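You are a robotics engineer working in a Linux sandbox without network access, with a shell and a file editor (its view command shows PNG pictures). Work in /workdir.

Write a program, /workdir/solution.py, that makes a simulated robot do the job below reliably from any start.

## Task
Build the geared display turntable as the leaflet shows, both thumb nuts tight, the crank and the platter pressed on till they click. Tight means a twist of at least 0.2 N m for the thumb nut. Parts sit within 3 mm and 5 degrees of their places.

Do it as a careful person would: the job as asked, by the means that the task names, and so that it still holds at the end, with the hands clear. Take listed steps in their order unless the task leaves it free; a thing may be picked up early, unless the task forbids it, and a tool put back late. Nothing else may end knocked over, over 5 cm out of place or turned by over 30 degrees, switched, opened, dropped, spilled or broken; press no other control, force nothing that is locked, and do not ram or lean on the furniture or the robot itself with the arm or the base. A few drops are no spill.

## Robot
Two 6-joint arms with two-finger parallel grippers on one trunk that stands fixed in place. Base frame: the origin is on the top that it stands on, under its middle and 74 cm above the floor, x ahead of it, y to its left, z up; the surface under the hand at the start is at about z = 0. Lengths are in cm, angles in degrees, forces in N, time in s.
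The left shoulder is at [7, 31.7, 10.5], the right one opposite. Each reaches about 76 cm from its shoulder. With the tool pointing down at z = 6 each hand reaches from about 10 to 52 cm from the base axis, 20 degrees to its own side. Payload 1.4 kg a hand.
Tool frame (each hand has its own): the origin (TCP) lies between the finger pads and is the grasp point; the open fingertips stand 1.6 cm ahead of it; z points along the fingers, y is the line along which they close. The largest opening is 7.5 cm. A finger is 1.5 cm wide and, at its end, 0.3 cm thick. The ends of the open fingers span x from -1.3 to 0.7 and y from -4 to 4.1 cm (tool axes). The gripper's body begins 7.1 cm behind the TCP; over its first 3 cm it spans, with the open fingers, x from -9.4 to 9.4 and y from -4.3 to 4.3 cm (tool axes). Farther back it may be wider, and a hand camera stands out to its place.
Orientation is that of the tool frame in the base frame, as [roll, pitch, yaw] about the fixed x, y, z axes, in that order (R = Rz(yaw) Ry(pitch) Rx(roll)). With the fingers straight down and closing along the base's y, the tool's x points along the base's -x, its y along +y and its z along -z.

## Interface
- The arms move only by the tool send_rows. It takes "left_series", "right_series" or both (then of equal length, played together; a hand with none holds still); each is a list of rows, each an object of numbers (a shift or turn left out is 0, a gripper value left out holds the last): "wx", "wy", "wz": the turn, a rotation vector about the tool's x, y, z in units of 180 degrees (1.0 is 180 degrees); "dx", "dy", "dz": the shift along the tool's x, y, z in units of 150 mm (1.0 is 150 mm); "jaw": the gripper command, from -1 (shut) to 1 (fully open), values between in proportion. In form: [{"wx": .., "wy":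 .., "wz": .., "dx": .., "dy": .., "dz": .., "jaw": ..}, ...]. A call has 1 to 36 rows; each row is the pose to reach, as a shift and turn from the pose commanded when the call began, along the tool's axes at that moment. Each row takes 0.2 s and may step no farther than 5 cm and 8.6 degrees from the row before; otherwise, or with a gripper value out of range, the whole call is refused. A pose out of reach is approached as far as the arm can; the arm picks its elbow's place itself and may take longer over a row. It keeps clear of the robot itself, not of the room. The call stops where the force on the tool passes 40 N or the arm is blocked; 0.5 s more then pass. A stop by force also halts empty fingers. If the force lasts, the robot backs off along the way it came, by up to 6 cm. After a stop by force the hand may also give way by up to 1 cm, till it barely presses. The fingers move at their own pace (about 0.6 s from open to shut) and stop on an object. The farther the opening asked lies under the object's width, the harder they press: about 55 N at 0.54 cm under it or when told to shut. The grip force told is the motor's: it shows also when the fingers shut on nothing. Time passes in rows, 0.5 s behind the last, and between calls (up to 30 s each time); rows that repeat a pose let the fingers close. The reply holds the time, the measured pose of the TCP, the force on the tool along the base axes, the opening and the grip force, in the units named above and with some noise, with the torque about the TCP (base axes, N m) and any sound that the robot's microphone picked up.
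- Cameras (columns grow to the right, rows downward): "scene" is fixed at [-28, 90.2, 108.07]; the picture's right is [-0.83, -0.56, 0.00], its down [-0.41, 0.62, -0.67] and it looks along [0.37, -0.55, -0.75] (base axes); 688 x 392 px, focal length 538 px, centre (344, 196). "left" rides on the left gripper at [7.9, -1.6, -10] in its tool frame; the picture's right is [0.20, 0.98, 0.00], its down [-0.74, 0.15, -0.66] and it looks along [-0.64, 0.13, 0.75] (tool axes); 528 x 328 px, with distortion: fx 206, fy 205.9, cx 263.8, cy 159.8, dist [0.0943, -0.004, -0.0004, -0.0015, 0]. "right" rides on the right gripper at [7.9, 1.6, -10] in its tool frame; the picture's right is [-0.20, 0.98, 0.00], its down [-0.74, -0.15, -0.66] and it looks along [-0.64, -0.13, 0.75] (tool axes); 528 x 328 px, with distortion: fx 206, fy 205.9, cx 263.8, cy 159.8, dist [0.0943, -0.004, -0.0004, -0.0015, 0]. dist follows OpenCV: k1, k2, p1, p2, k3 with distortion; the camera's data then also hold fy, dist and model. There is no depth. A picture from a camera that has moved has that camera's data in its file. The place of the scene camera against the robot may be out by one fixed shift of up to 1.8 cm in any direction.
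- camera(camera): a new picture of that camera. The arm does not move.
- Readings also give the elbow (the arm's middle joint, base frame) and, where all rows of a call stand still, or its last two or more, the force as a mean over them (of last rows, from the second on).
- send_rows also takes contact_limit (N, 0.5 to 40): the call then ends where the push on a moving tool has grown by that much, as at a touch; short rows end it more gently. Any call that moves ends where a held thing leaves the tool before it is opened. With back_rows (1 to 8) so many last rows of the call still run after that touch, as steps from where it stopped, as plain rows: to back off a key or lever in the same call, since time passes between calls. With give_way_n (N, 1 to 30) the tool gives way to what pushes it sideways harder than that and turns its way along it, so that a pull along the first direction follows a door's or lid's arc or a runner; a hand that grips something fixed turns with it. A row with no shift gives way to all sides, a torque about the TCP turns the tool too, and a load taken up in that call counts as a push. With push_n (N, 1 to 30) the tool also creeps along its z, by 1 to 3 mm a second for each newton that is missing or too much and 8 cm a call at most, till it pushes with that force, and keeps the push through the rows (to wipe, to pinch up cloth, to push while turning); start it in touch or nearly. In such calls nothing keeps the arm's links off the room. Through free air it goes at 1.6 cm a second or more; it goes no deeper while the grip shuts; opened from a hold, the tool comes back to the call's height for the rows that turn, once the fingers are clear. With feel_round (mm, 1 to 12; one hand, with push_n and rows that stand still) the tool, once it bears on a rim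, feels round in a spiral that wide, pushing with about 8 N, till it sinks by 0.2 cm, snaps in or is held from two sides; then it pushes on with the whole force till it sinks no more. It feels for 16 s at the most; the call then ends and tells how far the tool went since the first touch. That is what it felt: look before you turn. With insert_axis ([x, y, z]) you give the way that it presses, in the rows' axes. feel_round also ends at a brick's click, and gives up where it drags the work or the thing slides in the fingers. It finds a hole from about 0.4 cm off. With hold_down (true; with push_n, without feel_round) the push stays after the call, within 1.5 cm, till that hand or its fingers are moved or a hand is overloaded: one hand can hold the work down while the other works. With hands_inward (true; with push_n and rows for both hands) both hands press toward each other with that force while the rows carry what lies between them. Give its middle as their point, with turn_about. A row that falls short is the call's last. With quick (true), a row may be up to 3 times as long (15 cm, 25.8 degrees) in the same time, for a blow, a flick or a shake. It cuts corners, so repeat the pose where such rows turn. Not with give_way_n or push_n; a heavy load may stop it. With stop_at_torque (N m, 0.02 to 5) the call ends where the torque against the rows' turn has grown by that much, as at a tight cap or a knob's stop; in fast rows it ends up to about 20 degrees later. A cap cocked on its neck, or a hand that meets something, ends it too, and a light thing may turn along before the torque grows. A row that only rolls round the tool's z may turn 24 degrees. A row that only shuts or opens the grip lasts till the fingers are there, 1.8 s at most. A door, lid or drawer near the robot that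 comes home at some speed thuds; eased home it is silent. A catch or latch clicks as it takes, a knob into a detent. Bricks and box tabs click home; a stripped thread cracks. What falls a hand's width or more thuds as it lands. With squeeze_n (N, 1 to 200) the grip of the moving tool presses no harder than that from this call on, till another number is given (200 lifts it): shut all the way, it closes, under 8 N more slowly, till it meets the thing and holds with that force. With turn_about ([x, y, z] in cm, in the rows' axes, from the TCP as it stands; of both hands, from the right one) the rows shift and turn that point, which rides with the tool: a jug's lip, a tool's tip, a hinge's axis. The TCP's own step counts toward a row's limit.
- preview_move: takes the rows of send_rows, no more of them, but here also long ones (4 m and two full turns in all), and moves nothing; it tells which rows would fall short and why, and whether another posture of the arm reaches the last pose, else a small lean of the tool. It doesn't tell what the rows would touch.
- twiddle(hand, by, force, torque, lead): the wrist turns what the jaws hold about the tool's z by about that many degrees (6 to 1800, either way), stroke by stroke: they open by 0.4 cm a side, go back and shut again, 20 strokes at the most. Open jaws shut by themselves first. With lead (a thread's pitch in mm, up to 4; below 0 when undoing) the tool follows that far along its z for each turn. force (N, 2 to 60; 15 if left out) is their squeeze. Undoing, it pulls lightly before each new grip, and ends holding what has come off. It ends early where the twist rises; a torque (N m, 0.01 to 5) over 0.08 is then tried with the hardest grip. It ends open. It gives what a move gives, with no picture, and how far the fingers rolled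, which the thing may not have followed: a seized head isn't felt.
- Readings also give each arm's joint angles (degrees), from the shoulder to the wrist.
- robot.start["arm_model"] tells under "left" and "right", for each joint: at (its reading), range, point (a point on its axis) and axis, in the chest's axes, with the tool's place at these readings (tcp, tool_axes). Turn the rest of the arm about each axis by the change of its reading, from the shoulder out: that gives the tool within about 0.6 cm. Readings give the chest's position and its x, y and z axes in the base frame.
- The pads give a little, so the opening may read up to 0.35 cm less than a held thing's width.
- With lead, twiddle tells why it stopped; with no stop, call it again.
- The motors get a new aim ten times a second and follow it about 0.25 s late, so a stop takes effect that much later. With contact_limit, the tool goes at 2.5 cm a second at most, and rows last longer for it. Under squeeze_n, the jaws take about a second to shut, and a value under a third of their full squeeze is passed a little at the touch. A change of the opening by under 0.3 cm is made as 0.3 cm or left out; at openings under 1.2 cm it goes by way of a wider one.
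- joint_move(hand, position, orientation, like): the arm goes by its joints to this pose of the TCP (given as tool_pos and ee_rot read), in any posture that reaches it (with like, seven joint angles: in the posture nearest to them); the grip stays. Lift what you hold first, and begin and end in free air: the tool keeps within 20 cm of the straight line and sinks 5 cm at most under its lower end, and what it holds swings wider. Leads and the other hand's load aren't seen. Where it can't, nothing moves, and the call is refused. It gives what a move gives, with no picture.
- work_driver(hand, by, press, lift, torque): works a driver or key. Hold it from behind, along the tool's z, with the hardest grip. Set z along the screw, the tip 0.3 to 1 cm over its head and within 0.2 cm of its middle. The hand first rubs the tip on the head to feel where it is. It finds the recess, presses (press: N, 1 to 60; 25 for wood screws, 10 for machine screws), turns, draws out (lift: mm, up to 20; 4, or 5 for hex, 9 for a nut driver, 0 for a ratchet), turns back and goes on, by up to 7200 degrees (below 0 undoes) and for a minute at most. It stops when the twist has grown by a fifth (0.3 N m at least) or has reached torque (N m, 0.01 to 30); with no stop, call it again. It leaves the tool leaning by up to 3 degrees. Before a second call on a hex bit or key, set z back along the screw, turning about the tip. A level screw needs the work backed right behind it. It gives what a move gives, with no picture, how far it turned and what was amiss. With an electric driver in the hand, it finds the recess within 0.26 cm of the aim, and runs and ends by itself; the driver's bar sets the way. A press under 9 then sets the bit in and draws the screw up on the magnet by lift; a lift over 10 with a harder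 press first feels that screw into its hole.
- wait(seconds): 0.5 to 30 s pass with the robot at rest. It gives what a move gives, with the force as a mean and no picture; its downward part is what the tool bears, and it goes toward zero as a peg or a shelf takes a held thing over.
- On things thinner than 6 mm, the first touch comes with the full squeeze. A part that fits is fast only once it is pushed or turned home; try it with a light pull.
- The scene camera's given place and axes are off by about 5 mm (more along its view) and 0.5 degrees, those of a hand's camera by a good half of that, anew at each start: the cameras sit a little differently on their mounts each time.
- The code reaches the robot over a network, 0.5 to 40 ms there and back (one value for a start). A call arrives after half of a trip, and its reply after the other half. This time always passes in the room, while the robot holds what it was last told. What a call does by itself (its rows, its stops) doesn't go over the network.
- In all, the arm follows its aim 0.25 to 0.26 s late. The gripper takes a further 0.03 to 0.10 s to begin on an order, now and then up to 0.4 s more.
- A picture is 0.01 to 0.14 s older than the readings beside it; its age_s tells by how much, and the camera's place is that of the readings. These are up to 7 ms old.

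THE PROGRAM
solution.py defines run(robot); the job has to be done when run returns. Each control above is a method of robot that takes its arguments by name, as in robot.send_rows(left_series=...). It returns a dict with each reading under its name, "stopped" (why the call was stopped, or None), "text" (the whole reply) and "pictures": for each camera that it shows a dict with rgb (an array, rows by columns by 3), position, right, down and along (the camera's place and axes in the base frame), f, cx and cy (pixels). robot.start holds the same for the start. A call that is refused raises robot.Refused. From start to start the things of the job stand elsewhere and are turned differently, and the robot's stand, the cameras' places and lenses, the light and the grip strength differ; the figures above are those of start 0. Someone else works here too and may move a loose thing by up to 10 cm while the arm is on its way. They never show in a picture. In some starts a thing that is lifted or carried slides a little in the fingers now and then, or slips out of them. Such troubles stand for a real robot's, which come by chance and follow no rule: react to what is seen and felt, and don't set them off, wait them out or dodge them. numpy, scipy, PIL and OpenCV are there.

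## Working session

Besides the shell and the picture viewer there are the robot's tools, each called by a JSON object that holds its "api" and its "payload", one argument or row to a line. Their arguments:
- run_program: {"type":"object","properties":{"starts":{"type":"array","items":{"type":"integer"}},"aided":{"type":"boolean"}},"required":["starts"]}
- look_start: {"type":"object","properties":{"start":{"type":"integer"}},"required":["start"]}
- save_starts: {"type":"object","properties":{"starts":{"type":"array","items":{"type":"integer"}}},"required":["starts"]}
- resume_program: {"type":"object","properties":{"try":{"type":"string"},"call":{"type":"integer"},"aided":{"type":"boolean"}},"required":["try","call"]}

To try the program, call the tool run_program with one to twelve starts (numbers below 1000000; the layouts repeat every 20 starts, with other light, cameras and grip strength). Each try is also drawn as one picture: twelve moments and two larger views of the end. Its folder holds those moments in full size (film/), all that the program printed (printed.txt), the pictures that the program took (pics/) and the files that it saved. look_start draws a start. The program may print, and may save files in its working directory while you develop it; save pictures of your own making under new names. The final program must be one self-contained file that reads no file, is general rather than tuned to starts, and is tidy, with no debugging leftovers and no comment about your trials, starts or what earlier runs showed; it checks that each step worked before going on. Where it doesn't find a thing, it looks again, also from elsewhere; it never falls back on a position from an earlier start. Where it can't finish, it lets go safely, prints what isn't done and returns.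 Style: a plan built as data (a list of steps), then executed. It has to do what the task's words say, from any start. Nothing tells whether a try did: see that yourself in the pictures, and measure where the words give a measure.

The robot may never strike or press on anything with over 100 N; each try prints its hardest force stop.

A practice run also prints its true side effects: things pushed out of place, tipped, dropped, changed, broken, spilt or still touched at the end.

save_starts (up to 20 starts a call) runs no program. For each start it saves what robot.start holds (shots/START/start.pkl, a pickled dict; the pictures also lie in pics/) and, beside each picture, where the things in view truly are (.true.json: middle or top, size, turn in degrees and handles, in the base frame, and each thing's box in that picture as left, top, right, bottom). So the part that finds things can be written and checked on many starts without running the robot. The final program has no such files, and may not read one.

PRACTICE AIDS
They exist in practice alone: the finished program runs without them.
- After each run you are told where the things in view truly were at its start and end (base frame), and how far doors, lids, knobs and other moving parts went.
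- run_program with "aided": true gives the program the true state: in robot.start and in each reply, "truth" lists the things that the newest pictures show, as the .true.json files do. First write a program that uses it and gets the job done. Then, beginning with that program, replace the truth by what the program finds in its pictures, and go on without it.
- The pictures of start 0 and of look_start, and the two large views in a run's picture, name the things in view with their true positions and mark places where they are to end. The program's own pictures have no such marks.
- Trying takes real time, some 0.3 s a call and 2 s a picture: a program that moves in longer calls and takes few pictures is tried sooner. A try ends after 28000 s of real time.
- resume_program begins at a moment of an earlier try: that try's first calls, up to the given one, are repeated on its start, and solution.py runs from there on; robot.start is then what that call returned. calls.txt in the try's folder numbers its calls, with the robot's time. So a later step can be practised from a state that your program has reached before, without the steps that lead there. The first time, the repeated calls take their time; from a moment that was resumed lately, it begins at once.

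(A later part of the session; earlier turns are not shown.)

```bash
cd /workdir; cat src/a_geom.py src/b_solids.py src/c_view.py
```

```text
import copy
import itertools
from collections import namedtuple

import cv2
import numpy as np
from scipy.linalg import block_diag
from scipy.spatial import ConvexHull
from scipy.spatial.transform import Rotation

# ---------------------------------------------------------------- poses (4 x 4 matrices, cm)

UP = np.array([0.0, 0.0, 1.0])
DEG = np.pi / 180


def pose(position=(0, 0, 0), rotation=None):
    T = np.eye(4)
    T[:3, 3] = position
    if rotation is not None:
        T[:3, :3] = rotation
    return T


def turn(vector):
    return cv2.Rodrigues(np.asarray(vector, float))[0]


def turn_vector(R):
    return Rotation.from_matrix(R).as_rotvec()


def yawed(degrees):
    return turn(UP * degrees * DEG)


def inverse(T):
    return pose(-T[:3, :3].T @ T[:3, 3], T[:3, :3].T)


def apply(T, points):
    return np.asarray(points, float) @ T[:3, :3].T + T[:3, 3]


def nudged(T, twist):
    """T shifted by twist[:3] and turned about its own origin by twist[3:], in the outer axes."""
    return pose(T[:3, 3] + twist[:3], turn(twist[3:]) @ T[:3, :3])


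def gap(A, B):
    """The twist that nudges B onto A."""
    return np.r_[A[:3, 3] - B[:3, 3], turn_vector(A[:3, :3] @ B[:3, :3].T)]


def shifted(T, shift):
    return pose(T[:3, 3] + shift, T[:3, :3])


def norm(v):
    return np.linalg.norm(v, axis=-1)


def unit(v):
    v = np.asarray(v, float)
    return v / (norm(v)[..., None] + 1e-12)


def bearing(v):
    return np.arctan2(v[1], v[0]) / DEG


def wrapped(angle, period=360.0):
    return (angle + period / 2) % period - period / 2


def lean(T):
    """Degrees between T's z and the vertical."""
    return np.arccos(np.clip(T[2, 2], -1, 1)) / DEG


def true_rotation(M):
    u, _, vt = np.linalg.svd(M)
    return u @ vt


# ---------------------------------------------------------------- solids

PAINTS = {  # usual colour, and by how much the light may change it
    'wood': (215, 185, 135, 0), 'plate': (70, 72, 75, 0), 'flank': (95, 85, 65, 0), 'tray': (160, 167, 175, 0),
    'red': (200, 42, 42, 0), 'dark red': (140, 28, 28, 0), 'blue': (40, 95, 205, 0), 'dark blue': (25, 62, 145, 0),
    'yellow': (228, 178, 32, 0), 'dark yellow': (150, 112, 12, 0), 'brass': (150, 108, 30, 0),
    'black': (40, 40, 40, 0), 'soot': (62, 62, 62, 30), 'white': (240, 238, 228, 0), 'dark white': (200, 198, 190, 0),
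    'hole': (12, 10, 8, 0), 'finger': (66, 64, 60, 0), 'rack': (130, 134, 140, 90),
    'steel': (150, 150, 150, 170), 'bright': (215, 215, 218, 150), 'unknown': (128, 128, 128, 500),
}
PAINT = {name: k for k, name in enumerate(PAINTS)}
COLOUR, DOUBT = np.hsplit(np.array(list(PAINTS.values()), float), [3])


def tint(rgb):
    """Colour with the brightness taken out."""
    return 700 * (rgb + 10) / (rgb.sum(-1, keepdims=True) + 30)


class Cylinder:
    """Upright cylinder; trust weighs its top rim, flanks and bottom rim as edges to look for."""

    def __init__(self, radius, z0, z1, paint, at=(0, 0), top=None, trust=(1, 1, 1), count=None):
        self.radius, self.z0, self.z1, self.at = radius, z0, z1, np.array(at, float)
        self.paint, self.top, self.trust = PAINT[paint], PAINT[top or paint], trust
        self.count = count or (int(np.clip(radius * 32, 16, 72)), int((z1 - z0) / 0.17))

    def outline(self, eye):
        around, along = self.count
        a = np.arange(around) * 2 * np.pi / around
        ring = self.at + self.radius * np.c_[np.cos(a), np.sin(a)]
        tangent = np.c_[-np.sin(a), np.cos(a), np.zeros(around)]
        to_eye = eye[:2] - self.at
        half = np.arccos(min(1.0, self.radius / max(norm(to_eye), 1e-6)))
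        heights = self.z0 + (self.z1 - self.z0) * (np.arange(along) + 0.5) / max(along, 1)
        pieces = [(np.c_[ring, np.full(around, self.z1)], tangent, self.trust[0]),
                  (np.c_[ring, np.full(around, self.z0)], tangent, self.trust[2])]
        for side in (-1, 1):
            b = bearing(to_eye) * DEG + side * half
            foot = self.at + self.radius * np.array([np.cos(b), np.sin(b)])
            pieces.append((np.c_[np.tile(foot, (along, 1)), heights], np.tile(UP, (along, 1)), self.trust[1]))
        return [piece for piece in pieces if piece[2] and len(piece[0])]

    def hit(self, eye, rays):
        o = eye[:2] - self.at
        a = rays[:, 0] ** 2 + rays[:, 1] ** 2 + 1e-12
        b = rays[:, :2] @ o
        root = b * b - a * (o @ o - self.radius ** 2)
        half = np.sqrt(np.maximum(root, 0))
        dz = np.where(abs(rays[:, 2]) < 1e-9, 1e-9, rays[:, 2])
        t0, t1 = (self.z0 - eye[2]) / dz, (self.z1 - eye[2]) / dz
        wall, cap = (-b - half) / a, np.minimum(t0, t1)
        enter = np.maximum(wall, cap)
        inside = (root > 0) & (enter > 0) & (enter <= np.minimum((-b + half) / a, np.maximum(t0, t1)))
        return np.where(inside, enter, np.inf), np.where(cap > wall, self.top, self.paint)

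    def distance(self, points):
        out = np.stack([norm(points[:, :2] - self.at) - self.radius,
                        np.maximum(points[:, 2] - self.z1, self.z0 - points[:, 2])], -1)
        return norm(np.maximum(out, 0)) + np.minimum(out.max(-1), 0)

    def corners(self):
        a = np.arange(12) * np.pi / 6
        ring = self.at + self.radius * np.c_[np.cos(a), np.sin(a)]
        return np.vstack([np.c_[ring, np.full(12, z)] for z in (self.z0, self.z1)])


class Wheel(Cylinder):
    """Toothed wheel; widths are a tooth's at its tip and root, phase is the first tooth's place in pitches."""

    def __init__(self, teeth, radius, root, widths, z0, z1, paint, top, phase=0.0, trust=(1, 0.5)):
        super().__init__(radius, z0, z1, paint, top=top)
        self.pitch, self.radii = 2 * np.pi / teeth, (radius, root)
        self.halves = (widths[0] / 2 / radius, widths[1] / 2 / root)
        self.first = phase * self.pitch
        middles = self.first + np.arange(teeth) * self.pitch
        self.pieces = []
        for z, weight in zip((z1, z0), trust):
            for side in (-1, 1):
                tip, foot = (np.c_[r * np.cos(middles + side * a), r * np.sin(middles + side * a), np.full(teeth, z)]
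                             for r, a in zip(self.radii, self.halves))
                self.pieces += [(tip + (foot - tip) * share, unit(foot - tip), weight) for share in (0.25, 0.55)]

    def toothless(self):
        disc = Cylinder(np.mean(self.radii), self.z0, self.z1, 'unknown', trust=(0.5, 0.5, 0.5))
        disc.paint, disc.top = self.paint, self.top
        return disc

    def outline(self, eye):
        return self.pieces

    def hit(self, eye, rays):
        enter, _ = super().hit(eye, rays)
        depth, paint = np.full(len(rays), np.inf), np.full(len(rays), self.paint)
        near = np.flatnonzero(np.isfinite(enter))
        t = enter[near, None] + np.linspace(1e-4, 1.3, 16)
        p = eye + rays[near, None] * t[..., None]
        angle = abs(wrapped(np.arctan2(p[..., 1], p[..., 0]) - self.first, self.pitch))
        inside = (norm(p[..., :2]) < np.interp(angle, self.halves, self.radii)) & (p[..., 2] >= self.z0)
        first, rows = inside.argmax(1), np.arange(len(near))
        depth[near] = np.where(inside.any(1), t[rows, first], np.inf)
        paint[near[p[rows, first, 2] > self.z1 - 1e-3]] = self.top
        return depth, paint


class Hull:
    """Convex solid; edges lists (from, to, trust) of the corners to look for."""

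    def __init__(self, points, paint, top=None, edges=(), step=0.4):
        self.points, self.making = np.array(points, float), (paint, top, edges, step)
        self.planes = np.unique(ConvexHull(self.points).equations.round(6), axis=0)
        self.paints = np.where(self.planes[:, 2] > 0.99, PAINT[top or paint], PAINT[paint])
        self.pieces = []
        for i, j, trust in edges:
            a, b = self.points[i], self.points[j]
            n = max(1, int(norm(b - a) / step + 0.37))
            if trust:
                self.pieces.append((a + np.outer((np.arange(n) + 0.5) / n, b - a),
                                    np.tile(unit(b - a), (n, 1)), trust))

    def outline(self, eye):
        return self.pieces

    def hit(self, eye, rays):
        slope = rays @ self.planes[:, :3].T
        slope[abs(slope) < 1e-9] = 1e-9
        t = -(self.planes[:, :3] @ eye + self.planes[:, 3]) / slope
        entering = np.where(slope < 0, t, -np.inf)
        enter, leave = entering.max(1), np.where(slope > 0, t, np.inf).min(1)
        return np.where((enter > 0) & (enter <= leave), enter, np.inf), self.paints[entering.argmax(1)]

    def moved(self, shift):
        return Hull(self.points + shift, *self.making)

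    def distance(self, points):
        return (points @ self.planes[:, :3].T + self.planes[:, 3]).max(1)

    def corners(self):
        return self.points


def prism(polygon, z0, z1, paint, top=None, trust=(1, 1), step=0.4):
    n = len(polygon)
    points = [(x, y, z) for z in (z1, z0) for x, y in polygon]
    edges = [(k * n + i, k * n + (i + 1) % n, trust[k]) for k in (0, 1) for i in range(n)]
    return Hull(points, paint, top, edges, step)


def block(x, y, z, paint, **more):
    return prism([(x[0], y[0]), (x[1], y[0]), (x[1], y[1]), (x[0], y[1])], z[0], z[1], paint, **more)


def bore(radius, z, at=(0, 0), trust=1):
    return Cylinder(radius, z, z + 0.004, 'hole', at, trust=(trust, 0, 0))


class Body:
    """Solids that move together; by_tint if its edges are to be sought by hue alone."""

    def __init__(self, name, solids, T=None, by_tint=False):
        self.name, self.solids, self.by_tint = name, solids, by_tint
        self.T = np.eye(4) if T is None else T
        corners = np.vstack([s.corners() for s in solids])
        self.middle = (corners.min(0) + corners.max(0)) / 2
        self.reach = norm(corners - self.middle).max() * 1.05

    def at(self, T, name=None):
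        other = copy.copy(self)
        other.T, other.name = T, name or self.name
        return other

    def distance(self, points):
        own = apply(inverse(self.T), points)
        return np.min([s.distance(own) for s in self.solids], 0)

    def outline(self, eye):
        """Edge points and tangents (own frame) seen from eye (outer frame), with their trust."""
        eye = apply(inverse(self.T), eye)
        pieces = [piece for s in self.solids for piece in s.outline(eye)] + [(np.zeros((0, 3)),) * 2 + (0,)]
        return (np.vstack([p[0] for p in pieces]), np.vstack([p[1] for p in pieces]),
                np.concatenate([np.full(len(p[0]), float(p[2])) for p in pieces]))


def cast(bodies, eye, rays):
    """Distance, paint and body number of what each unit ray from eye meets first."""
    depth = np.full(len(rays), np.inf)
    paint = np.where(rays[:, 2] < -0.2, PAINT['wood'], PAINT['unknown'])
    owner = np.full(len(rays), -1)
    for k, body in enumerate(bodies):
        to_middle = apply(body.T, body.middle) - eye
        near = np.flatnonzero(to_middle @ to_middle - (rays @ to_middle) ** 2 < body.reach ** 2)
        if not len(near):
            continue
        own_eye, own_rays = apply(inverse(body.T), eye), rays[near] @ body.T[:3, :3]
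        for solid in body.solids:
            t, p = solid.hit(own_eye, own_rays)
            first = t < depth[near]
            depth[near[first]], paint[near[first]], owner[near[first]] = t[first], p[first], k
    return depth, paint, owner


# ---------------------------------------------------------------- pictures and fitting

class View:
    """A picture with its lens and the camera's pose T (x right, y down, z along)."""

    def __init__(self, picture):
        self.raw = np.asarray(picture['rgb'], np.float32)
        self.balance(np.ones(3))
        self.size = np.array(self.rgb.shape[1::-1])
        self.f = np.array([picture['f'], picture.get('fy', picture['f'])], float)
        self.c = np.array([picture['cx'], picture['cy']], float)
        self.dist = np.array(picture.get('dist', np.zeros(5)), float)
        axes = np.array([picture[k] for k in ('right', 'down', 'along')], float).T
        self.told = pose(picture['position'], true_rotation(axes))
        self.T = self.told
        self.riding, self.passing = [], []

    @property
    def hands(self):
        """What hides the table: the bodies that ride with the camera, and the other hand."""
        return [body.at(self.T @ body.T) for body in self.riding] + self.passing

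    def balance(self, gains):
        """Takes the colour cast out; what is burnt out stays white."""
        burnt = np.clip((self.raw.min(-1, keepdims=True) - 225) / 25, 0, 1)
        self.rgb = (self.raw * (gains + (1 - gains) * burnt)).astype(np.float32)
        self.images, self.slopes = (self.rgb, tint(self.rgb)), {}

    def shows(self, points, around=()):
        """Which points are in the picture and hidden neither by a hand nor by these bodies."""
        seen = self.sees(points)
        way = points[seen] - self.eye
        seen[seen] = cast(self.hands + list(around), self.eye, unit(way))[0] > norm(way) - 0.15
        return seen

    @property
    def eye(self):
        return self.T[:3, 3]

    def project(self, points):
        p = (np.asarray(points, float) - self.eye) @ self.T[:3, :3]
        z = np.maximum(p[..., 2], 1e-3)
        x, y = np.clip(p[..., 0] / z, -2.5, 2.5), np.clip(p[..., 1] / z, -2.5, 2.5)
        k1, k2, p1, p2, k3 = self.dist
        r = x * x + y * y
        s = 1 + r * (k1 + r * (k2 + r * k3))
        return np.stack([x * s + 2 * p1 * x * y + p2 * (r + 2 * x * x),
                         y * s + p1 * (r + 2 * y * y) + 2 * p2 * x * y], -1) * self.f + self.c

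    def rays(self, pixels):
        K = np.array([[self.f[0], 0, self.c[0]], [0, self.f[1], self.c[1]], [0, 0, 1]])
        flat = cv2.undistortPoints(np.asarray(pixels, float).reshape(-1, 1, 2), K, self.dist)[:, 0]
        return unit(np.c_[flat, np.ones(len(flat))]) @ self.T[:3, :3].T

    def on_plane(self, pixels, z):
        rays = self.rays(pixels)
        return self.eye + rays * ((z - self.eye[2]) / np.minimum(rays[:, 2], -0.02))[:, None]

    def within(self, pixels, margin=3):
        return ((pixels >= margin) & (pixels <= self.size - 1 - margin)).all(-1)

    def sees(self, points, margin=3):
        return self.within(self.project(points), margin) & ((points - self.eye) @ self.T[:3, 2] > 2)

    def flow(self, points, pivot):
        """How the pixels of these points move with a twist about pivot: n x 2 x 6."""
        here = self.project(points)
        by_shift = np.stack([(self.project(points + d) - here) / 0.01 for d in np.eye(3) * 0.01], -1)
        return np.concatenate([by_shift, np.cross((points - pivot)[:, None], by_shift)], -1)

    def slope(self, blur, by_tint):
        """Colour gradients of the blurred picture, scaled so that a step reads its height."""
        if (blur, by_tint) not in self.slopes:
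            soft = cv2.GaussianBlur(self.images[by_tint], (0, 0), blur)
            gain = 2.5 * np.hypot(blur, 1.0) / 8
            self.slopes[blur, by_tint] = [cv2.Sobel(soft, cv2.CV_32F, *d, scale=gain) for d in ((1, 0), (0, 1))]
        return self.slopes[blur, by_tint]


def sample(image, pixels, how=cv2.INTER_LINEAR):
    flat = np.asarray(pixels, np.float32).reshape(-1, 2)
    rows = -(-len(flat) // 1024)
    grid = np.zeros((rows * 1024, 2), np.float32)
    grid[:len(flat)] = flat
    out = cv2.remap(image, grid.reshape(rows, 1024, 2), None, how, borderMode=cv2.BORDER_REPLICATE)
    return out.reshape(rows * 1024, -1)[:len(flat)].reshape(pixels.shape[:-1] + image.shape[2:])


def edge_strength(step, expected):
    """0 to 1: how well colour steps pass for edges with the expected change (zeros if any will do)."""
    size = norm(step)
    agree = np.einsum('...k,...k', step, expected) / (size + 1e-6)
    gate = np.where(expected.any(-1), np.clip((agree - 0.15) / 0.55, 0, 1), 0.8)
    return gate * size ** 2 / (size ** 2 + 22.0 ** 2)


class Edges:
    """The edges of a body that a view should show, given the other bodies around it."""

    def __init__(self, view, body, around, slack=2.0):
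        self.view, self.body = view, body
        points, tangents, trust = body.outline(view.eye)
        world = apply(body.T, points)
        keep = view.sees(world, 4)
        self.points, self.tangents, self.trust, self.index = points, tangents, trust, np.arange(len(points))
        self.expected = np.zeros((len(points), 3))
        self.keep(keep)
        if len(self):
            self.label(around, slack)

    def __len__(self):
        return len(self.points)

    def keep(self, which):
        for name in ('points', 'tangents', 'trust', 'expected', 'index'):
            setattr(self, name, getattr(self, name)[which])

    def label(self, around, slack):
        view, n = self.view, len(self)
        pixels, normals = self.lines()
        to_point = apply(self.body.T, self.points) - view.eye
        rays = np.vstack([unit(to_point)] + [view.rays(pixels + normals * d) for d in (-1.3, 1.3, -slack, slack)])
        bodies = [self.body] + [b for b in around if b.name != self.body.name]
        depth, paint, owner = (a.reshape(5, n) for a in cast(bodies, view.eye, rays))
        distance = norm(to_point)
        covered = ((owner[1:] > 0) & (depth[1:] < distance - 0.9)).any(0)
        colour = tint(COLOUR) if self.body.by_tint else COLOUR
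        change = colour[paint[2]] - colour[paint[1]]
        self.expected = unit(change) * (norm(change)[:, None] > DOUBT[paint[1]] + DOUBT[paint[2]])
        self.keep((depth[0] > distance - 0.12) & ~covered & (paint[1] != paint[2]))

    def lines(self):
        world = apply(self.body.T, self.points)
        pixels = self.view.project(world)
        along = unit(self.view.project(world + self.tangents @ self.body.T[:3, :3].T * 0.01) - pixels)
        return pixels, along[:, ::-1] * (1, -1)

    def match(self, spread):
        """Pixels, normals, offsets to the likeliest edges nearby, and the strengths of those."""
        pixels, normals = self.lines()
        reach = int(min(2.5 * spread + 1, 14) * 2)
        t = np.arange(-reach - 3, reach + 4) / 2
        line = pixels[:, None] + normals[:, None] * t[:, None]
        along = (normals[:, ::-1] * (1, -1))[:, None]
        image = self.view.images[self.body.by_tint]
        profile = sum(sample(image, line + along * d, cv2.INTER_CUBIC) for d in (-0.8, 0, 0.8)) / 3
        step = (profile[:, 4:] + profile[:, 3:-1] - profile[:, 1:-3] - profile[:, :-4]) * 0.8
        size, t = norm(step), t[3:-3]
        before, here, after = size[:, :-2], size[:, 1:-1], size[:, 2:]
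        strength = edge_strength(step[:, 1:-1], self.expected[:, None]) * ((here >= before) & (here > after))
        offset = t + 0.25 * np.clip((after - before) / np.maximum(2 * here - before - after, 1e-6), -1, 1)
        best = (strength * here ** 0.3 * np.exp(-0.5 * (offset / (1.5 * spread)) ** 2)).argmax(1)
        rows = np.arange(len(self))
        return pixels, normals, offset[rows, best], strength[rows, best] * self.view.within(pixels)

    def support(self):
        """The trusted edge points that lie on an edge of the picture, and all trusted ones."""
        if not len(self):
            return 0.0, 0.0
        _, _, offset, strength = self.match(0.8)
        return float((self.trust * np.minimum(1, 1.6 * strength) * np.exp(-0.5 * (offset / 0.9) ** 2)).sum()), \
            float(self.trust.sum())


Fit = namedtuple('Fit', 'T found share certainty')


def spread_of(shift, degrees, axes=np.eye(3), lever=(0, 0, 0)):
    """Square root of a twist's covariance, from the deviations along and about axes through a pivot.

    lever leads from the pivot to the origin of the pose that the twist nudges.
    """
    carry = np.eye(6)
    carry[:3, 3:] = np.cross(np.eye(3), lever).T
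    return carry @ np.kron(np.eye(2), axes) @ np.diag(np.r_[np.broadcast_to(shift, 3), np.broadcast_to(degrees, 3) * DEG])


class Fitter:
    """Moves one pose, a camera's or a body's, until the model's edges lie on the pictures' edges.

    With a body, the views are taken as they are and the body moves; without one, the single view
    moves against the marks. root is the prior's spread, as spread_of gives it.
    """

    def __init__(self, views, around, root, body=None, marks=(), mean=None):
        self.views, self.around, self.root, self.body = views, around, root, body
        self.marks = [body] if body else marks
        self.mover, self.sign = (body, 1) if body else (views[0], -1)
        self.mean = self.mover.T if mean is None else mean

    def edges(self, slack=2.0):
        found = [Edges(v, m, self.around + v.hands, slack) for v in self.views for m in self.marks]
        return [e for e in found if len(e)]

    def flow(self, e):
        return self.sign * e.view.flow(apply(e.body.T, e.points), self.mover.T[:3, 3]) @ self.root

    def whitened(self):
        return np.linalg.solve(self.root, gap(self.mover.T, self.mean))

    def guesses(self, count):
        """The likeliest poses within the prior, by random search on ever sharper pictures."""
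        edges = self.edges()
        total = sum(len(e) for e in edges)
        if total < 8:
            return [self.mover.T]
        random = np.random.default_rng(0)
        for e in edges:
            e.keep(random.random(len(e)) < max(170 / total, 12 / len(e)))
        terms = [(e, *e.lines(), self.flow(e).astype(np.float32)) for e in edges if len(e)]
        flows = np.vstack([t[3] for t in terms])
        size, axes = np.linalg.eigh(np.einsum('nij,nik->jk', flows, flows) / len(flows))
        size = np.sqrt(np.maximum(size, 1e-9))
        trust = sum(e.trust.sum() for e in edges)

        def score(x, blur):
            total = 0
            for e, pixels, normals, flow in terms:
                at = pixels + (x.astype(np.float32) @ flow.reshape(-1, 6).T).reshape(len(x), -1, 2)
                gx, gy = (sample(g, at) for g in e.view.slope(blur, e.body.by_tint))
                step = gx * normals[:, :1].astype(np.float32) + gy * normals[:, 1:].astype(np.float32)
                total = total + (edge_strength(step * 0.6, e.expected.astype(np.float32))
                                 * e.view.within(at, 0)) @ e.trust
            return total / trust - 0.004 * (x ** 2).sum(1)

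        def leaders(x, value, apart, count):
            chosen = []
            for k in np.argsort(-value)[:300]:
                if all(norm(((x[k] - c) @ axes) * size) > apart for c in chosen):
                    chosen.append(x[k])
                    if len(chosen) == count:
                        break
            return np.array(chosen)

        x = random.normal(size=(int(np.clip(60 * np.prod(np.maximum(size / 2.5, 1)), 200, 2500)), 6)) * 1.15
        x[0] = 0
        blurs = [b for b in (5.0, 3.5, 2.2) if b < size.max() * 0.6] + [1.4, 1.4]
        for blur in blurs:
            best = leaders(x, score(x, blur), blur * 1.2, 10)
            steps = (random.normal(size=(len(best), 40, 6)) * np.minimum(0.55 * blur / size, 0.5)) @ axes.T
            steps[:, 0] = 0
            x = (best[:, None] + steps).reshape(-1, 6)
        return [nudged(self.mover.T, self.root @ x) for x in leaders(x, score(x, 1.4), 2.5, count)]

    def refine(self, spreads):
        normal = np.eye(6)
        for k, spread in enumerate(spreads):
            if k % 3 == 0:
                edges = self.edges(max(2.0, spread))
            if not edges:
                break
            rows, misses, weights = [], [], []
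            for e in edges:
                _, normals, offset, strength = e.match(spread)
                rows.append(np.einsum('ni,nij->nj', normals, self.flow(e)))
                misses.append(offset)
                weights.append(strength * e.trust)
            J, miss, weight = np.vstack(rows), np.concatenate(misses), np.concatenate(weights)
            x, step = self.whitened(), np.zeros(6)
            for _ in range(4):
                w = weight / (1 + ((miss - J @ step) / spread) ** 2) ** 2 / (0.6 + spread) ** 2
                normal = J.T @ (J * w[:, None]) + np.eye(6)
                step = np.linalg.solve(normal, J.T @ (w * miss) - x)
            self.mover.T = nudged(self.mover.T, self.root @ step)
        found, total = np.sum([e.support() for e in self.edges()] + [(0, 1e-6)], 0)
        whiten = np.linalg.inv(self.root)
        return Fit(self.mover.T, found, found / total, whiten.T @ (normal - np.eye(6)) @ whiten)

    def run(self, tries=3, enough=2.0):
        """The best fit. Unless a share of enough is reached from where the pose stands, coarse guesses are tried too."""
        def attempt(T):
            self.mover.T = T
            fit = self.refine((2.5, 1.8, 1.2, 0.9, 0.7, 0.7))
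            return fit.found * (0.5 + fit.share) - 0.5 * (self.whitened() ** 2).sum(), fit

        start = self.mover.T
        fits = [attempt(start)]
        if tries and fits[0][1].share < enough:
            self.mover.T = start
            fits += [attempt(T) for T in self.guesses(tries)]
        best = max(fits, key=lambda f: f[0])[1]
        self.mover.T = best.T
        return best
```

```bash
cd /workdir; cat src/d_arm.py src/e_kit.py
```

```text
# ---------------------------------------------------------------- arms

JOINTS = [0, 1, 3, 4, 5, 6]
DOWN = np.diag([-1.0, 1.0, -1.0])
STIFFNESS = np.array([80, 80, 80, 10, 10, 10.0])       # N m per radian
FRICTION = np.array([0.45, 1.05, 1.0, 0.8, 0.8, 0.85])  # degrees by which a moving joint trails
FULL_OPENING = 7.5


class Trouble(Exception):
    """A step did not go as it should."""


class Chain:
    """Kinematics of one arm, in joint readings (degrees)."""

    def __init__(self, model, chest):
        self.zero = np.array(model['at'])[JOINTS]
        self.range = np.array(model['range'])[JOINTS]
        self.points = apply(chest, np.array(model['point'])[JOINTS])
        self.axes = unit(np.array(model['axis'])[JOINTS]) @ chest[:3, :3].T
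        self.home = chest @ pose(model['tcp'], true_rotation(np.array(model['tool_axes']).T))

    def links(self, q):
        """Tool pose, and each joint's point and axis."""
        R, t, points, axes = np.eye(3), np.zeros(3), np.zeros((6, 3)), np.zeros((6, 3))
        for k, angle in enumerate((q - self.zero) * DEG):
            points[k], axes[k] = R @ self.points[k] + t, R @ self.axes[k]
            R = R @ turn(self.axes[k] * angle)
            t = points[k] - R @ self.points[k]
        return pose(t, R) @ self.home, points, axes

    def tool(self, q):
        return self.links(q)[0]

    def jacobian(self, q, point=(0, 0, 0)):
        """Tool pose, and the twist of a point of the tool per degree of each joint."""
        T, points, axes = self.links(q)
        return T, np.c_[np.cross(axes, apply(T, point) - points), axes].T * DEG

    def solve(self, T, q):
        q = np.array(q, float)
        for _ in range(30):
            here, J = self.jacobian(q)
            miss = gap(T, here)
            if abs(miss).max() < 2e-5:
                return q
            step = np.linalg.lstsq(J, miss, rcond=1e-6)[0]
            q += step * min(1, 25 / abs(step).max())
        return None

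    def room(self, q):
        """Degrees left to the nearest joint limit."""
        return min((q - self.range[:, 0]).min(), (self.range[:, 1] - q).min())


class Arm:
    """Drives one arm by its joint readings, leading each joint by the angle that friction costs."""

    def __init__(self, link, side):
        start = link.reading
        self.link, self.side = link, side
        self.chain = Chain(start['arm_model'][side], pose(start['chest position'], np.array(start['chest axes']).T))
        self.shoulder = self.chain.points[0]
        self.q = self.chain.zero
        self.read()
        self.command = self.chain.tool(self.q)
        self.aim = self.q.copy()
        self.trail = np.array([-FRICTION, FRICTION])
        link.arms.append(self)

    def __getitem__(self, name):
        return self.link.reading[self.side + '_' + name]

    def read(self):
        told = pose(self['tool_pos'], Rotation.from_euler('xyz', self['ee_rot'], degrees=True).as_matrix())
        angles = np.array(self['joint angles'])[JOINTS]
        T, J = self.chain.jacobian(angles)
        weight = np.r_[[1 / 0.015] * 3, [1 / (0.05 * DEG)] * 3][:, None]
        self.q = angles + np.linalg.lstsq(np.vstack([J * weight, np.eye(6) / 0.05]),
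                                          np.r_[gap(told, T) * weight[:, 0], np.zeros(6)], rcond=None)[0]
        self.width = self['grip_width']

    def jump(self, q):
        """Goes by the joints to an absolute aim, which also tells the aim that later rows start from."""
        T = self.chain.tool(q)
        angles = Rotation.from_matrix(T[:3, :3]).as_euler('xyz', degrees=True)
        reply = self.link.call('joint_move', hand=self.side, position=T[:3, 3].tolist(), orientation=angles.tolist())
        self.command, self.aim = T, np.array(q)
        if reply['stopped']:
            self.halted()
        return reply

    def halted(self):
        self.command, self.aim = self.chain.tool(self.q), self.q.copy()

    def send(self, aims, opening=None, **options):
        """Plays joint aims as rows; returns why the robot stopped, or None."""
        path, last = [], self.aim
        for q in aims:
            q = np.clip(q, self.chain.range[:, 0] + 0.3, self.chain.range[:, 1] - 0.3)
            step = gap(self.chain.tool(q), self.chain.tool(last))
            n = int(max(norm(step[:3]) / 4.5, norm(step[3:]) / DEG / 7.8)) + 1
            path += [last + (q - last) * k / n for k in range(1, n + 1)]
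            last = q
        for first in range(0, len(path), 36):
            chunk, rows = path[first:first + 36], []
            for q in chunk:
                step = inverse(self.command) @ self.chain.tool(q)
                numbers = np.r_[step[:3, 3] / 15, turn_vector(step[:3, :3]) / np.pi]
                rows.append(dict(zip(('dx', 'dy', 'dz', 'wx', 'wy', 'wz'), numbers.tolist())))
                if opening is not None:
                    rows[-1]['jaw'] = float(np.clip(2 * opening / FULL_OPENING - 1, -1, 1))
            reply = self.link.call('send_rows', **{self.side + '_series': rows}, **options)
            self.command, self.aim = self.chain.tool(chunk[-1]), chunk[-1]
            if reply['stopped']:
                self.halted()
                return reply['stopped']
        return None

    def slack(self):
        """The aim at which no joint is pulled either way."""
        return self.q + self.trail.mean(0)

    def follow(self, path, rest=2, learn=True, extra=0.0, **options):
        """Moves the joints along a path of readings; extra is added to the aims, as for a push."""
        start, last, aims = self.q.copy(), self.q.copy(), []
        pull = np.zeros(6)
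        for q in path:
            pull = np.clip(pull + (q - last) / 0.04, -1, 1)
            aims.append(q + self.trail.mean(0) + pull * np.diff(self.trail, axis=0)[0] / 2 + extra)
            last = q
        stopped = self.send(aims + aims[-1:] * rest, **options)
        if learn and not stopped:
            for j in np.flatnonzero(abs(pull) > 0.99):
                way = int(pull[j] > 0)
                seen = pull[j] * (self.aim[j] - self.q[j])
                known = pull[j] * self.trail[way, j]
                moved = abs(self.q[j] - start[j]) > 0.06
                known += (0.6 if moved else 1.0) * (seen - known)
                self.trail[way, j] = pull[j] * np.clip(known, 0.2 * FRICTION[j], 2.0 * FRICTION[j])
        return stopped

    def correction(self, goal, point, tolerance):
        """The joint steps that best bring a point of the tool to where it is at the joint goal.

        Each joint that moves lands a little off, so only those move that are worth it.
        """
        J = self.chain.jacobian(self.q, point)[1] / tolerance[:, None]
        miss = J @ (goal - self.q)
        best, least = np.zeros(6), miss @ miss
        for count in range(1, 7):
            for chosen in map(list, itertools.combinations(range(6), count)):
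                part = J[:, chosen]
                step = np.linalg.solve(part.T @ part + 1e-3 * np.eye(count), part.T @ miss)
                cost = ((miss - part @ step) ** 2).sum() + (part ** 2).sum() * 0.07 ** 2
                if cost < least and abs(step).min() > 0.05:
                    best, least = np.zeros(6), cost
                    best[chosen] = step
        return best, norm(miss)

    def settle(self, goal, point=(0, 0, 0), across=0.04, height=0.12, tries=6):
        tolerance = np.array([across, across, height, 0.6 * DEG, 0.6 * DEG, 1.5 * DEG])
        for _ in range(tries):
            step, miss = self.correction(goal, point, tolerance)
            if miss < 1.3 or not step.any():
                break
            stopped = self.follow([self.q + step])
            if stopped:
                return stopped
        return None

    def push_aim(self, force, point=(0, 0, 0), torque=(0, 0, 0)):
        """How far the aims must lie beyond the joints for a force (N) at a point of the tool."""
        J = self.chain.jacobian(self.q, point)[1] / DEG
        return J.T @ np.r_[np.asarray(force) / 100, torque] / STIFFNESS / DEG


class Link:
    """The robot with its latest readings."""

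    def __init__(self, robot):
        self.robot, self.reading, self.arms = robot, dict(robot.start), []

    def call(self, name, **arguments):
        reply = getattr(self.robot, name)(**arguments)
        if 'clock' in reply:
            self.reading.update(reply)
            for arm in self.arms:
                arm.read()
        return reply


# ---------------------------------------------------------------- the kit, as the leaflet draws it

RED_X, YELLOW_X, BLUE_X, STUD_X = -4.5, -0.5, 3.5, 8.8      # along the base
PLATE_TOP, FOOT_TOP, BUSH_TOP, STUD_TOP = 1.0, 1.7, 2.3, 5.6
TRAY_FLOOR = 0.5
RACK_PLACES = [(x, -6.2, 0.8) for x in (-1, 3, 7)]
BRIDGE_REST = (0, -7.2, 1.4)


def base_solids():
    solids = [block((-10.8, 10.8), (-4.8, 4.8), (0.3, PLATE_TOP), 'flank', top='plate', trust=(1, 0.4))]
    for x, colour in ((RED_X, 'red'), (YELLOW_X, 'yellow'), (BLUE_X, 'blue')):
        solids += [Cylinder(1.12, PLATE_TOP, PLATE_TOP + 0.01, colour, (x, 0), trust=(1, 0, 0)),
                   Cylinder(0.68, PLATE_TOP, BUSH_TOP - 0.02, 'brass', (x, 0), trust=(1, 1, 0.5)),
                   bore(0.32, BUSH_TOP - 0.02, (x, 0), 0.3)]
    corners = np.arange(6) * np.pi / 3
    for x in (-STUD_X, STUD_X):
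        solids += [prism(np.c_[x + 0.97 * np.cos(corners), 0.97 * np.sin(corners)], PLATE_TOP, FOOT_TOP,
                         'steel', 'bright', trust=(0.5, 0), step=0.25),
                   Cylinder(0.29, FOOT_TOP, STUD_TOP - 0.02, 'steel', (x, 0), trust=(0.7, 0.7, 0))]
    return solids


def tray_solids(x, y):
    walls = [((-x, x), (-y, 0.3 - y)), ((-x, x), (y - 0.3, y)), ((-x, 0.3 - x), (-y, y)), ((x - 0.3, x), (-y, y))]
    return [block((-x, x), (-y, y), (0, TRAY_FLOOR), 'tray', trust=(0, 1), step=0.7)] + \
        [block(*wall, (0, 0.9), 'tray', trust=(1, 0), step=0.7) for wall in walls]


def pinion(z0, z1, colour):
    return Wheel(14, 1.55, 1.15, (0.21, 0.40), z0, z1, 'dark ' + colour, colour)


def wheel(z0, z1, colour):
    return Wheel(26, 2.75, 2.35, (0.23, 0.38), z0, z1, 'dark ' + colour, colour, phase=0.5)


def shaft(z0, z1, colour):
    return [Cylinder(0.58, z0, z1, 'dark ' + colour, top=colour, trust=(1, 1, 0.3)), bore(0.29, z1)]


def hub(radius, z1, paint):
    return Cylinder(radius, 0, z1, paint, trust=(0.3, 0.3, 0.3))


Spot = namedtuple('Spot', 'colour height radius')


class Kind:
    """A sort of part, with its origin under its middle.

    grip is its width between the fingers and the height of their tips; spot is the disc of colour that gives it away.
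    """

    def __init__(self, name, side, solids, grip, spot=None, along=0.0):
        self.name, self.side, self.spot = name, side, spot
        self.width, self.grasp = grip[0], np.array([along, 0, grip[1]])
        self.body = Body(name, solids)
        self.plain = Body(name, [s.toothless() if isinstance(s, Wheel) else s for s in solids])
        self.wheels = [s for s in solids if isinstance(s, Wheel)]
        self.height = max(s.corners()[:, 2].max() for s in solids)


AXLE = Kind('axle', 'left', [Cylinder(0.295, 0.03, 4.28, 'steel', top='bright')], (0.6, 2.6))
DOUBLE_GEAR = Kind('double gear', 'left', [
    wheel(0, 0.8, 'yellow'), pinion(0.8, 1.7, 'yellow'), Cylinder(0.55, 1.7, 1.8, 'yellow', trust=(0, 0, 0)),
    bore(0.29, 1.8)], (3.05, 0.9), Spot('yellow', 0.6, 2.6))
SMALL_GEAR = Kind('small gear', 'left', [pinion(0, 0.77, 'red'), *shaft(0.77, 3.76, 'red')], (1.2, 2.0), Spot('red', 0.6, 1.4))
TALL_GEAR = Kind('tall gear', 'left', [hub(0.6, 0.95, 'dark blue'), wheel(0.95, 1.7, 'blue'), *shaft(1.7, 4.98, 'blue')],
                 (1.2, 3.0), Spot('blue', 1.4, 2.6))
SPACER = Kind('spacer', 'left', [Cylinder(0.78, 0, 2.48, 'black', top='soot'), bore(0.32, 2.48)],
              (1.6, 1.1), Spot('black', 1.25, 0.9))
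BRIDGE = Kind('bridge', 'right', [
    block((-10, 10), (-1.32, 1.32), (0, 0.5), 'steel', top='bright', trust=(1, 0.4)),
    *(bore(0.33, 0.5, (x, 0)) for x in (-STUD_X, YELLOW_X, STUD_X)), *(bore(0.63, 0.5, (x, 0)) for x in (RED_X, BLUE_X))],
    (2.6, -0.35), along=-2.4)
NUT = Kind('thumb nut', 'right', [hub(0.7, 0.55, 'brass'), Cylinder(1.25, 0.55, 1.4, 'brass'), bore(0.28, 1.4)],
           (2.55, 0.45), Spot('yellow', 1.0, 1.3))
CRANK = Kind('crank', 'right', [hub(0.9, 0.45, 'dark red'), Cylinder(1.77, 0.45, 1.17, 'dark red', top='red'),
                                Cylinder(0.4, 1.17, 2.75, 'black', (-1.2, 0))], (3.6, 0.3), Spot('red', 0.9, 1.8))
PLATTER = Kind('platter', 'right', [
    hub(0.9, 1.0, 'dark white'), Cylinder(4.02, 1.0, 1.4, 'dark white', top='white'),
    Cylinder(0.69, 1.4, 3.6, 'dark white', top='white', trust=(0.6, 0.6, 0))], (1.4, 1.8), Spot('white', 1.3, 4.0))
CRANK.plain = Body('crank', CRANK.body.solids[:2])

BASE = [Body('base', base_solids())]
GEAR_TRAY = [Body('gear tray', tray_solids(11, 9.5), by_tint=True),
             Body('rack', [block((-2.42, 8.42), (-7, -5.4), (TRAY_FLOOR, 1.9), 'rack', top='bright', trust=(1, 0.5))])]
PLATTER_TRAY = [Body('platter tray', tray_solids(12, 10.5), by_tint=True)]


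# ---------------------------------------------------------------- the robot's own shape

TIPS = np.array([0.0, 0.0, 1.6])
FINGER_SECTIONS = [(1.6, 0.66, -0.41, 0.0, 0.27), (0.4, 0.70, -1.53, 0.0, 0.465), (-1.13, 0.71, -2.88, 0.08, 0.73),
                   (-3.0, 0.73, -4.57, 0.19, 1.485), (-4.6, 0.74, -5.61, 0.2, 2.14)]   # z, two x, inner and outer y


def finger(side):
    rings = [[(near, side * inner, z), (near, side * outer, z), (far, side * outer, z), (far, side * inner, z)]
             for z, near, far, inner, outer in FINGER_SECTIONS]
    lengthwise, tip = [(i, i + 4, 1) for i in range(4)], [(i, (i + 1) % 4, 1) for i in range(4)]
    solids = [Hull(a + b, 'finger', edges=lengthwise + (tip if k == 0 else []), step=0.15)
              for k, (a, b) in enumerate(zip(rings, rings[1:]))]
    return Body('finger %d' % side, solids + [block((-6.5, 0.9), sorted((0, side * 2.9)), (-7, -4.6), 'finger', trust=(0, 0))])


def finger_points():
    z, near, far, _, outer = np.array(FINGER_SECTIONS[::-1] + [(1.6, 0.66, -0.41, 0.0, 0.27)]).T
    points = []
    for level in (1.6, 1.1, 0.5, -0.2, -1.1, -2, -3, -4.6):
        a, b, y = (np.interp(level, z, v) for v in (near, far, outer))
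        points += [(x, y, level) for x in np.linspace(a, b, int((a - b) / 0.8) + 2)] + [(a, 0, level), (b, 0, level)]
    return np.array(points)


FINGERS = {side: finger(side) for side in (-1, 1)}
FINGER_POINTS = finger_points()
PALM = Body('palm', [block((-9.4, 0.9), (-6.5, 6.5), (-11, -6.3), 'finger', trust=(0, 0)),
                     block((-8, -1), (-3.5, 3.5), (-24, -11), 'finger', trust=(0, 0))])
HAND_BALLS = np.array([(x, y, -8.6, 2.0) for x in (-7.4, -4.2, -1) for y in (-3.6, 0, 3.6)]
                      + [(x, y, -11, 2.6) for x in (3, 7.3) for y in (-1.4, 1.4)]
                      + [(-4.5, 0, -13, 3.8), (6.5, 0, -13.5, 3.2)])      # x, y, z and radius in the tool's frame
MAST = Body('mast', [Cylinder(5.5, 0, 7, 'unknown', trust=(0, 0, 0)), Cylinder(3, 7, 150, 'unknown', trust=(0, 0, 0))])


def hand_bodies(T, width):
    return [FINGERS[side].at(T @ pose((0, side * width / 2, 0))) for side in (-1, 1)] + [PALM.at(T)]
```

```bash
cd /workdir; cat src/f_belief.py src/g_motion.py
```

```text
# ---------------------------------------------------------------- where things truly are

class Belief:
    """Kalman filter over what the arms' readings miss and where the base and trays stand."""

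    def __init__(self):
        self.x, self.P = np.zeros(0), np.zeros((0, 0))

    def add(self, mean, deviation):
        mean, deviation = np.broadcast_arrays(mean, deviation)
        self.x, self.P = np.r_[self.x, mean], block_diag(self.P, np.diag(deviation ** 2.0))
        return slice(len(self.x) - len(mean), len(self.x))

    def reset(self, where, mean, covariance):
        self.x[where], self.P[where], self.P[:, where] = mean, 0, 0
        self.P[where, where] = covariance

    def loosen(self, where, deviation):
        self.P[where, where] += np.diag(np.square(deviation))

    def fade(self, where, keep, deviation):
        self.x[where] *= keep
        self.P[where] *= keep[:, None]
        self.P[:, where] *= keep
        self.loosen(where, deviation * np.sqrt(1 - keep ** 2))

    def update(self, observe, noise):
        """observe() gives the miss of a measurement and its slope at the present state."""
        prior = self.x.copy()
        for _ in range(3):
            miss, H = observe()
            gain = self.P @ H.T @ np.linalg.inv(H @ self.P @ H.T + noise)
            self.x[:] = prior + gain @ (miss + H @ (self.x - prior))
        rest = np.eye(len(prior)) - gain @ H
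        self.P = rest @ self.P @ rest.T + gain @ noise @ gain.T


class Fixture:
    """The base or a tray: it stands level on the table."""

    def __init__(self, belief, bodies):
        self.belief, self.shapes, self.name = belief, bodies, bodies[0].name
        self.state, self.known = belief.add(0.0, np.ones(3)), False

    @property
    def T(self):
        x, y, yaw = self.belief.x[self.state]
        return pose((x, y, 0), yawed(yaw))

    def bodies(self):
        return [shape.at(self.T) for shape in self.shapes]

    def covers(self, point, margin=0.0):
        return self.shapes[0].at(self.T).distance(np.array([[point[0], point[1], 0.4]]))[0] < margin

    def may_have_moved(self, shift, degrees):
        self.belief.loosen(self.state, (shift, shift, degrees))


class Part:
    """A loose part; it rides on a fixture or in a hand."""

    def __init__(self, name, kind):
        self.name, self.kind, self.carrier, self.local = name, kind, None, np.eye(4)
        self.fitted = False

    @property
    def T(self):
        return self.carrier.T @ self.local

    def put(self, T, carrier=None):
        self.carrier = carrier or self.carrier
        self.local = inverse(self.carrier.T) @ T

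    def body(self, T=None):
        return self.kind.body.at(self.T if T is None else T, self.name)


class Hand(Arm):
    """An arm in true coordinates: its readings are corrected by the belief."""

    PLAY = 0.12         # degrees that a joint lies off for no known reason
    LOAD = (-4, 0, -14)

    def __init__(self, link, side, belief):
        self.belief, self.flank = belief, np.zeros(6)
        super().__init__(link, side)
        self.told_mount = inverse(self.chain.tool(self.q)) @ View(link.reading['pictures'][side]).told
        self.offsets = belief.add(0.0, np.array([1.6, 1.5, 1.5, 2.2, 2.2, 2.5]))
        self.sag = belief.add(np.array([0, 0.4, 0.6, 0.2, 0.2, 0]), np.array([0.01, 0.4, 0.6, 0.4, 0.3, 0.01]))
        self.backlash = belief.add(np.array([0.14, 0, 0, 0.05, 0.05, 0.08]), np.array([0.06, 0.04, 0.04, 0.1, 0.1, 0.1]))
        self.play = belief.add(0.0, np.full(6, self.PLAY))
        self.mounting = belief.add(0.0, np.r_[[0.3] * 3, [0.3 * DEG] * 3])
        self.pictured, self.gains = self.q.copy(), np.ones(3)

    def read(self):
        before = self.q
        super().read()
        self.flank = np.clip(self.flank + (self.q - before) / 0.15, -1, 1)

    def lever(self, q):
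        return -self.chain.jacobian(q, self.LOAD)[1][2] / DEG / 30

    def true_joints(self, q):
        x = self.belief.x
        return q + x[self.offsets] + x[self.sag] * self.lever(q) - x[self.backlash] * self.flank + x[self.play]

    def tool(self, q):
        return self.chain.tool(self.true_joints(q))

    @property
    def T(self):
        return self.tool(self.q)

    @property
    def mount(self):
        return nudged(self.told_mount, self.belief.x[self.mounting])

    def joints_for(self, T, near=None):
        """The readings at which the tool is truly at T, or None."""
        if near is None:
            out = bearing(T[:3, 3] - 4.5 * T[:3, 0] - 18 * T[:3, 2] - self.shoulder)
            sign = np.sign(self.chain.axes[0, 2])
            near = np.array([sign * out, 25, 74, 75, 90, sign * wrapped(out - bearing(T[:3, 1]) + 90)])
        true = self.chain.solve(T, near)
        if true is None:
            return None
        q = 2 * true - self.true_joints(true)
        return q + true - self.true_joints(q)

    def camera(self, fixture):
        """The camera's pose, and its twist against a fixture per unit of each state."""
        T, J = self.chain.jacobian(self.true_joints(self.q), self.mount[:3, 3])
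        camera, H = T @ self.mount, np.zeros((6, len(self.belief.x)))
        H[:, self.offsets] = H[:, self.play] = J
        H[:, self.sag], H[:, self.backlash] = J * self.lever(self.q), -J * self.flank
        H[:, self.mounting] = np.kron(np.eye(2), T[:3, :3])
        H[:, fixture.state] = -np.c_[np.eye(6)[:, :2], np.r_[np.cross(UP, camera[:3, 3] - fixture.T[:3, 3]), UP] * DEG]
        return camera, H

    def picture(self):
        view = View(self.link.call('camera', camera=self.side)['pictures'][self.side])
        moved = abs(self.q - self.pictured)
        self.belief.fade(self.play, 0.98 * np.exp(-moved / 3 - moved.max() / 15), self.PLAY)
        self.pictured = self.q.copy()
        view.T, view.hand, view.width = self.T @ self.mount, self, self.width
        view.balance(self.gains)
        return view

    def balls(self, q, width):
        """Balls (x, y, z, radius) that cover the fingers, the hand, the wrist and the arm."""
        T, joints, _ = self.chain.links(self.true_joints(q))
        fingers = np.vstack([(FINGER_POINTS + (0, width / 2, 0)) * (1, side, 1) for side in (-1, 1)])
        foot = np.r_[joints[0, :2], 4]

        def along(a, b, radius):
            return np.c_[np.linspace(a, b, int(norm(b - a) / 4) + 2), np.full(int(norm(b - a) / 4) + 2, radius)]

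        return Balls(np.c_[apply(T, fingers), np.zeros(len(fingers))], np.c_[apply(T, HAND_BALLS[:, :3]), HAND_BALLS[:, 3]],
                     np.vstack([along(joints[3], joints[4], 4), along(joints[4], joints[5], 4), along(joints[2], joints[3], 4.5)]),
                     np.vstack([along(foot, joints[1], 4.5), along(joints[1], joints[2], 3.3)]))


Balls = namedtuple('Balls', 'fingers hand forearm upper_arm')


def apart(a, b):
    return (norm(a[:, None, :3] - b[:, :3]) - a[:, 3:] - b[:, 3]).min()


# ---------------------------------------------------------------- moving about

SAFE_HEIGHT = 13.5


def attitude(heading, pitch=0.0):
    """Fingers down, the camera looking toward heading; pitch swings the fingers that way too."""
    return yawed(heading) @ turn((0, -pitch * DEG, 0)) @ DOWN


def raised(T, height=SAFE_HEIGHT):
    return shifted(T, UP * max(0.0, height - T[2, 3]))


class Table:
    """The two hands and all that is known to stand around them."""

    def __init__(self, robot):
        self.link, self.belief = Link(robot), Belief()
        self.hands = {side: Hand(self.link, side, self.belief) for side in ('left', 'right')}
        self.base = Fixture(self.belief, BASE)
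        self.trays = {'left': Fixture(self.belief, GEAR_TRAY), 'right': Fixture(self.belief, PLATTER_TRAY)}
        self.fixtures = [*self.trays.values(), self.base]
        self.parts = []

    def other(self, hand):
        return self.hands['left' if hand.side == 'right' else 'right']

    def standing(self, but=None):
        """The bodies of everything on the table."""
        return [body for fixture in self.fixtures if fixture.known for body in fixture.bodies()] + \
            [part.body() for part in self.parts if isinstance(part.carrier, Fixture) and part is not but]

    def leaflet(self):
        """The leaflet leans back somewhere behind the trays; this is the nearest that it can be."""
        edges = [apply(f.T, f.shapes[0].solids[0].corners())[:, 0].max() for f in self.fixtures if f.known]
        return max(edges + [39.0]) + 1.5

    def surroundings(self, hand, but=None, with_other=True):
        """A function that tells how far the fingers, and the rest of the arm, stay clear at given joints."""
        things, wall, other = self.standing(but) + [MAST], self.leaflet(), self.other(hand)
        others = np.vstack(other.balls(other.q, other.width)) if with_other else np.array([[0, 0, 500, 0.0]])

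        def clearance(q, width):
            balls = hand.balls(q, width)
            near = np.vstack([balls.fingers, balls.hand, balls.forearm])
            room = near[:, 2].copy()
            for body in things:
                if (norm(near[:, :3] - apply(body.T, body.middle)) - near[:, 3]).min() < body.reach + 2:
                    room = np.minimum(room, body.distance(near[:, :3]))
            room = np.minimum(room, (wall + 0.45 * near[:, 2] - near[:, 0]) * 0.91) - near[:, 3]
            count = len(balls.fingers)
            return room[:count].min(), min(room[count:].min(), apart(balls.hand, balls.upper_arm), apart(near, others) - 1)

        return clearance

    def line(self, hand, T, step=2.0, start=None):
        """Joint readings along the straight way of the tool to T."""
        q = hand.q if start is None else start
        origin = hand.tool(q)
        way = gap(T, origin)
        count = int(max(norm(way[:3]) / step, norm(way[3:]) / DEG / 6)) + 1
        path = []
        for k in range(1, count + 1):
            q = hand.joints_for(nudged(origin, way * k / count), q)
            if q is None or hand.chain.room(q) < -1:
                raise Trouble('the %s hand cannot reach there' % hand.side)
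            path.append(q)
        return path

    def swing(self, hand, start, goal, step=3.0):
        """Joint readings from start to goal that never dip below the straight way's height."""
        heights = hand.tool(start)[2, 3], hand.tool(goal)[2, 3]
        length = max(norm(hand.tool(start)[:3, 3] - hand.tool(goal)[:3, 3]) / step, abs(goal - start).max() / 6.5)
        path = []
        for share in np.linspace(0, 1, int(length * 1.3) + 3)[1:]:
            share -= 0.3 * np.sin(2 * np.pi * share) / (2 * np.pi)
            q = start + (goal - start) * share
            T, height = hand.tool(q), np.interp(share, (0, 1), heights)
            higher = hand.joints_for(raised(T, height), q) if T[2, 3] < height - 0.3 else q
            path.append(q if higher is None else higher)
        return path

    def route(self, hand, T):
        """Up, across and down again to T."""
        goal = hand.joints_for(raised(T))
        if goal is None or hand.chain.room(goal) < 0:
            raise Trouble('the %s hand cannot reach there' % hand.side)
        up = self.line(hand, raised(hand.T)) if hand.T[2, 3] < SAFE_HEIGHT - 0.5 else [hand.q]
        down = self.line(hand, T, start=goal) if T[2, 3] < SAFE_HEIGHT else []
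        return up, self.swing(hand, up[-1], goal), down

    def move(self, hand, path, **options):
        stopped = hand.follow(path, **options)
        if stopped:
            raise Trouble('the %s hand was stopped: %s' % (hand.side, stopped))

    def go(self, hand, T, **options):
        """Takes the hand to T; the other one makes way first if it has to."""
        up, across, down = self.route(hand, T)
        other = self.other(hand)
        in_the_way = np.vstack(other.balls(other.q, other.width))
        if min(apart(np.vstack(hand.balls(q, hand.width)), in_the_way) for q in up + across + down) < 2.0:
            self.park(other)
        self.move(hand, up + across + down, **options)

    def park(self, hand):
        T = pose((26, hand.shoulder[1], SAFE_HEIGHT + 1.5), attitude(0, 8))
        if norm(gap(T, hand.T)) > 3:
            self.move(hand, sum(self.route(hand, T), []))
```

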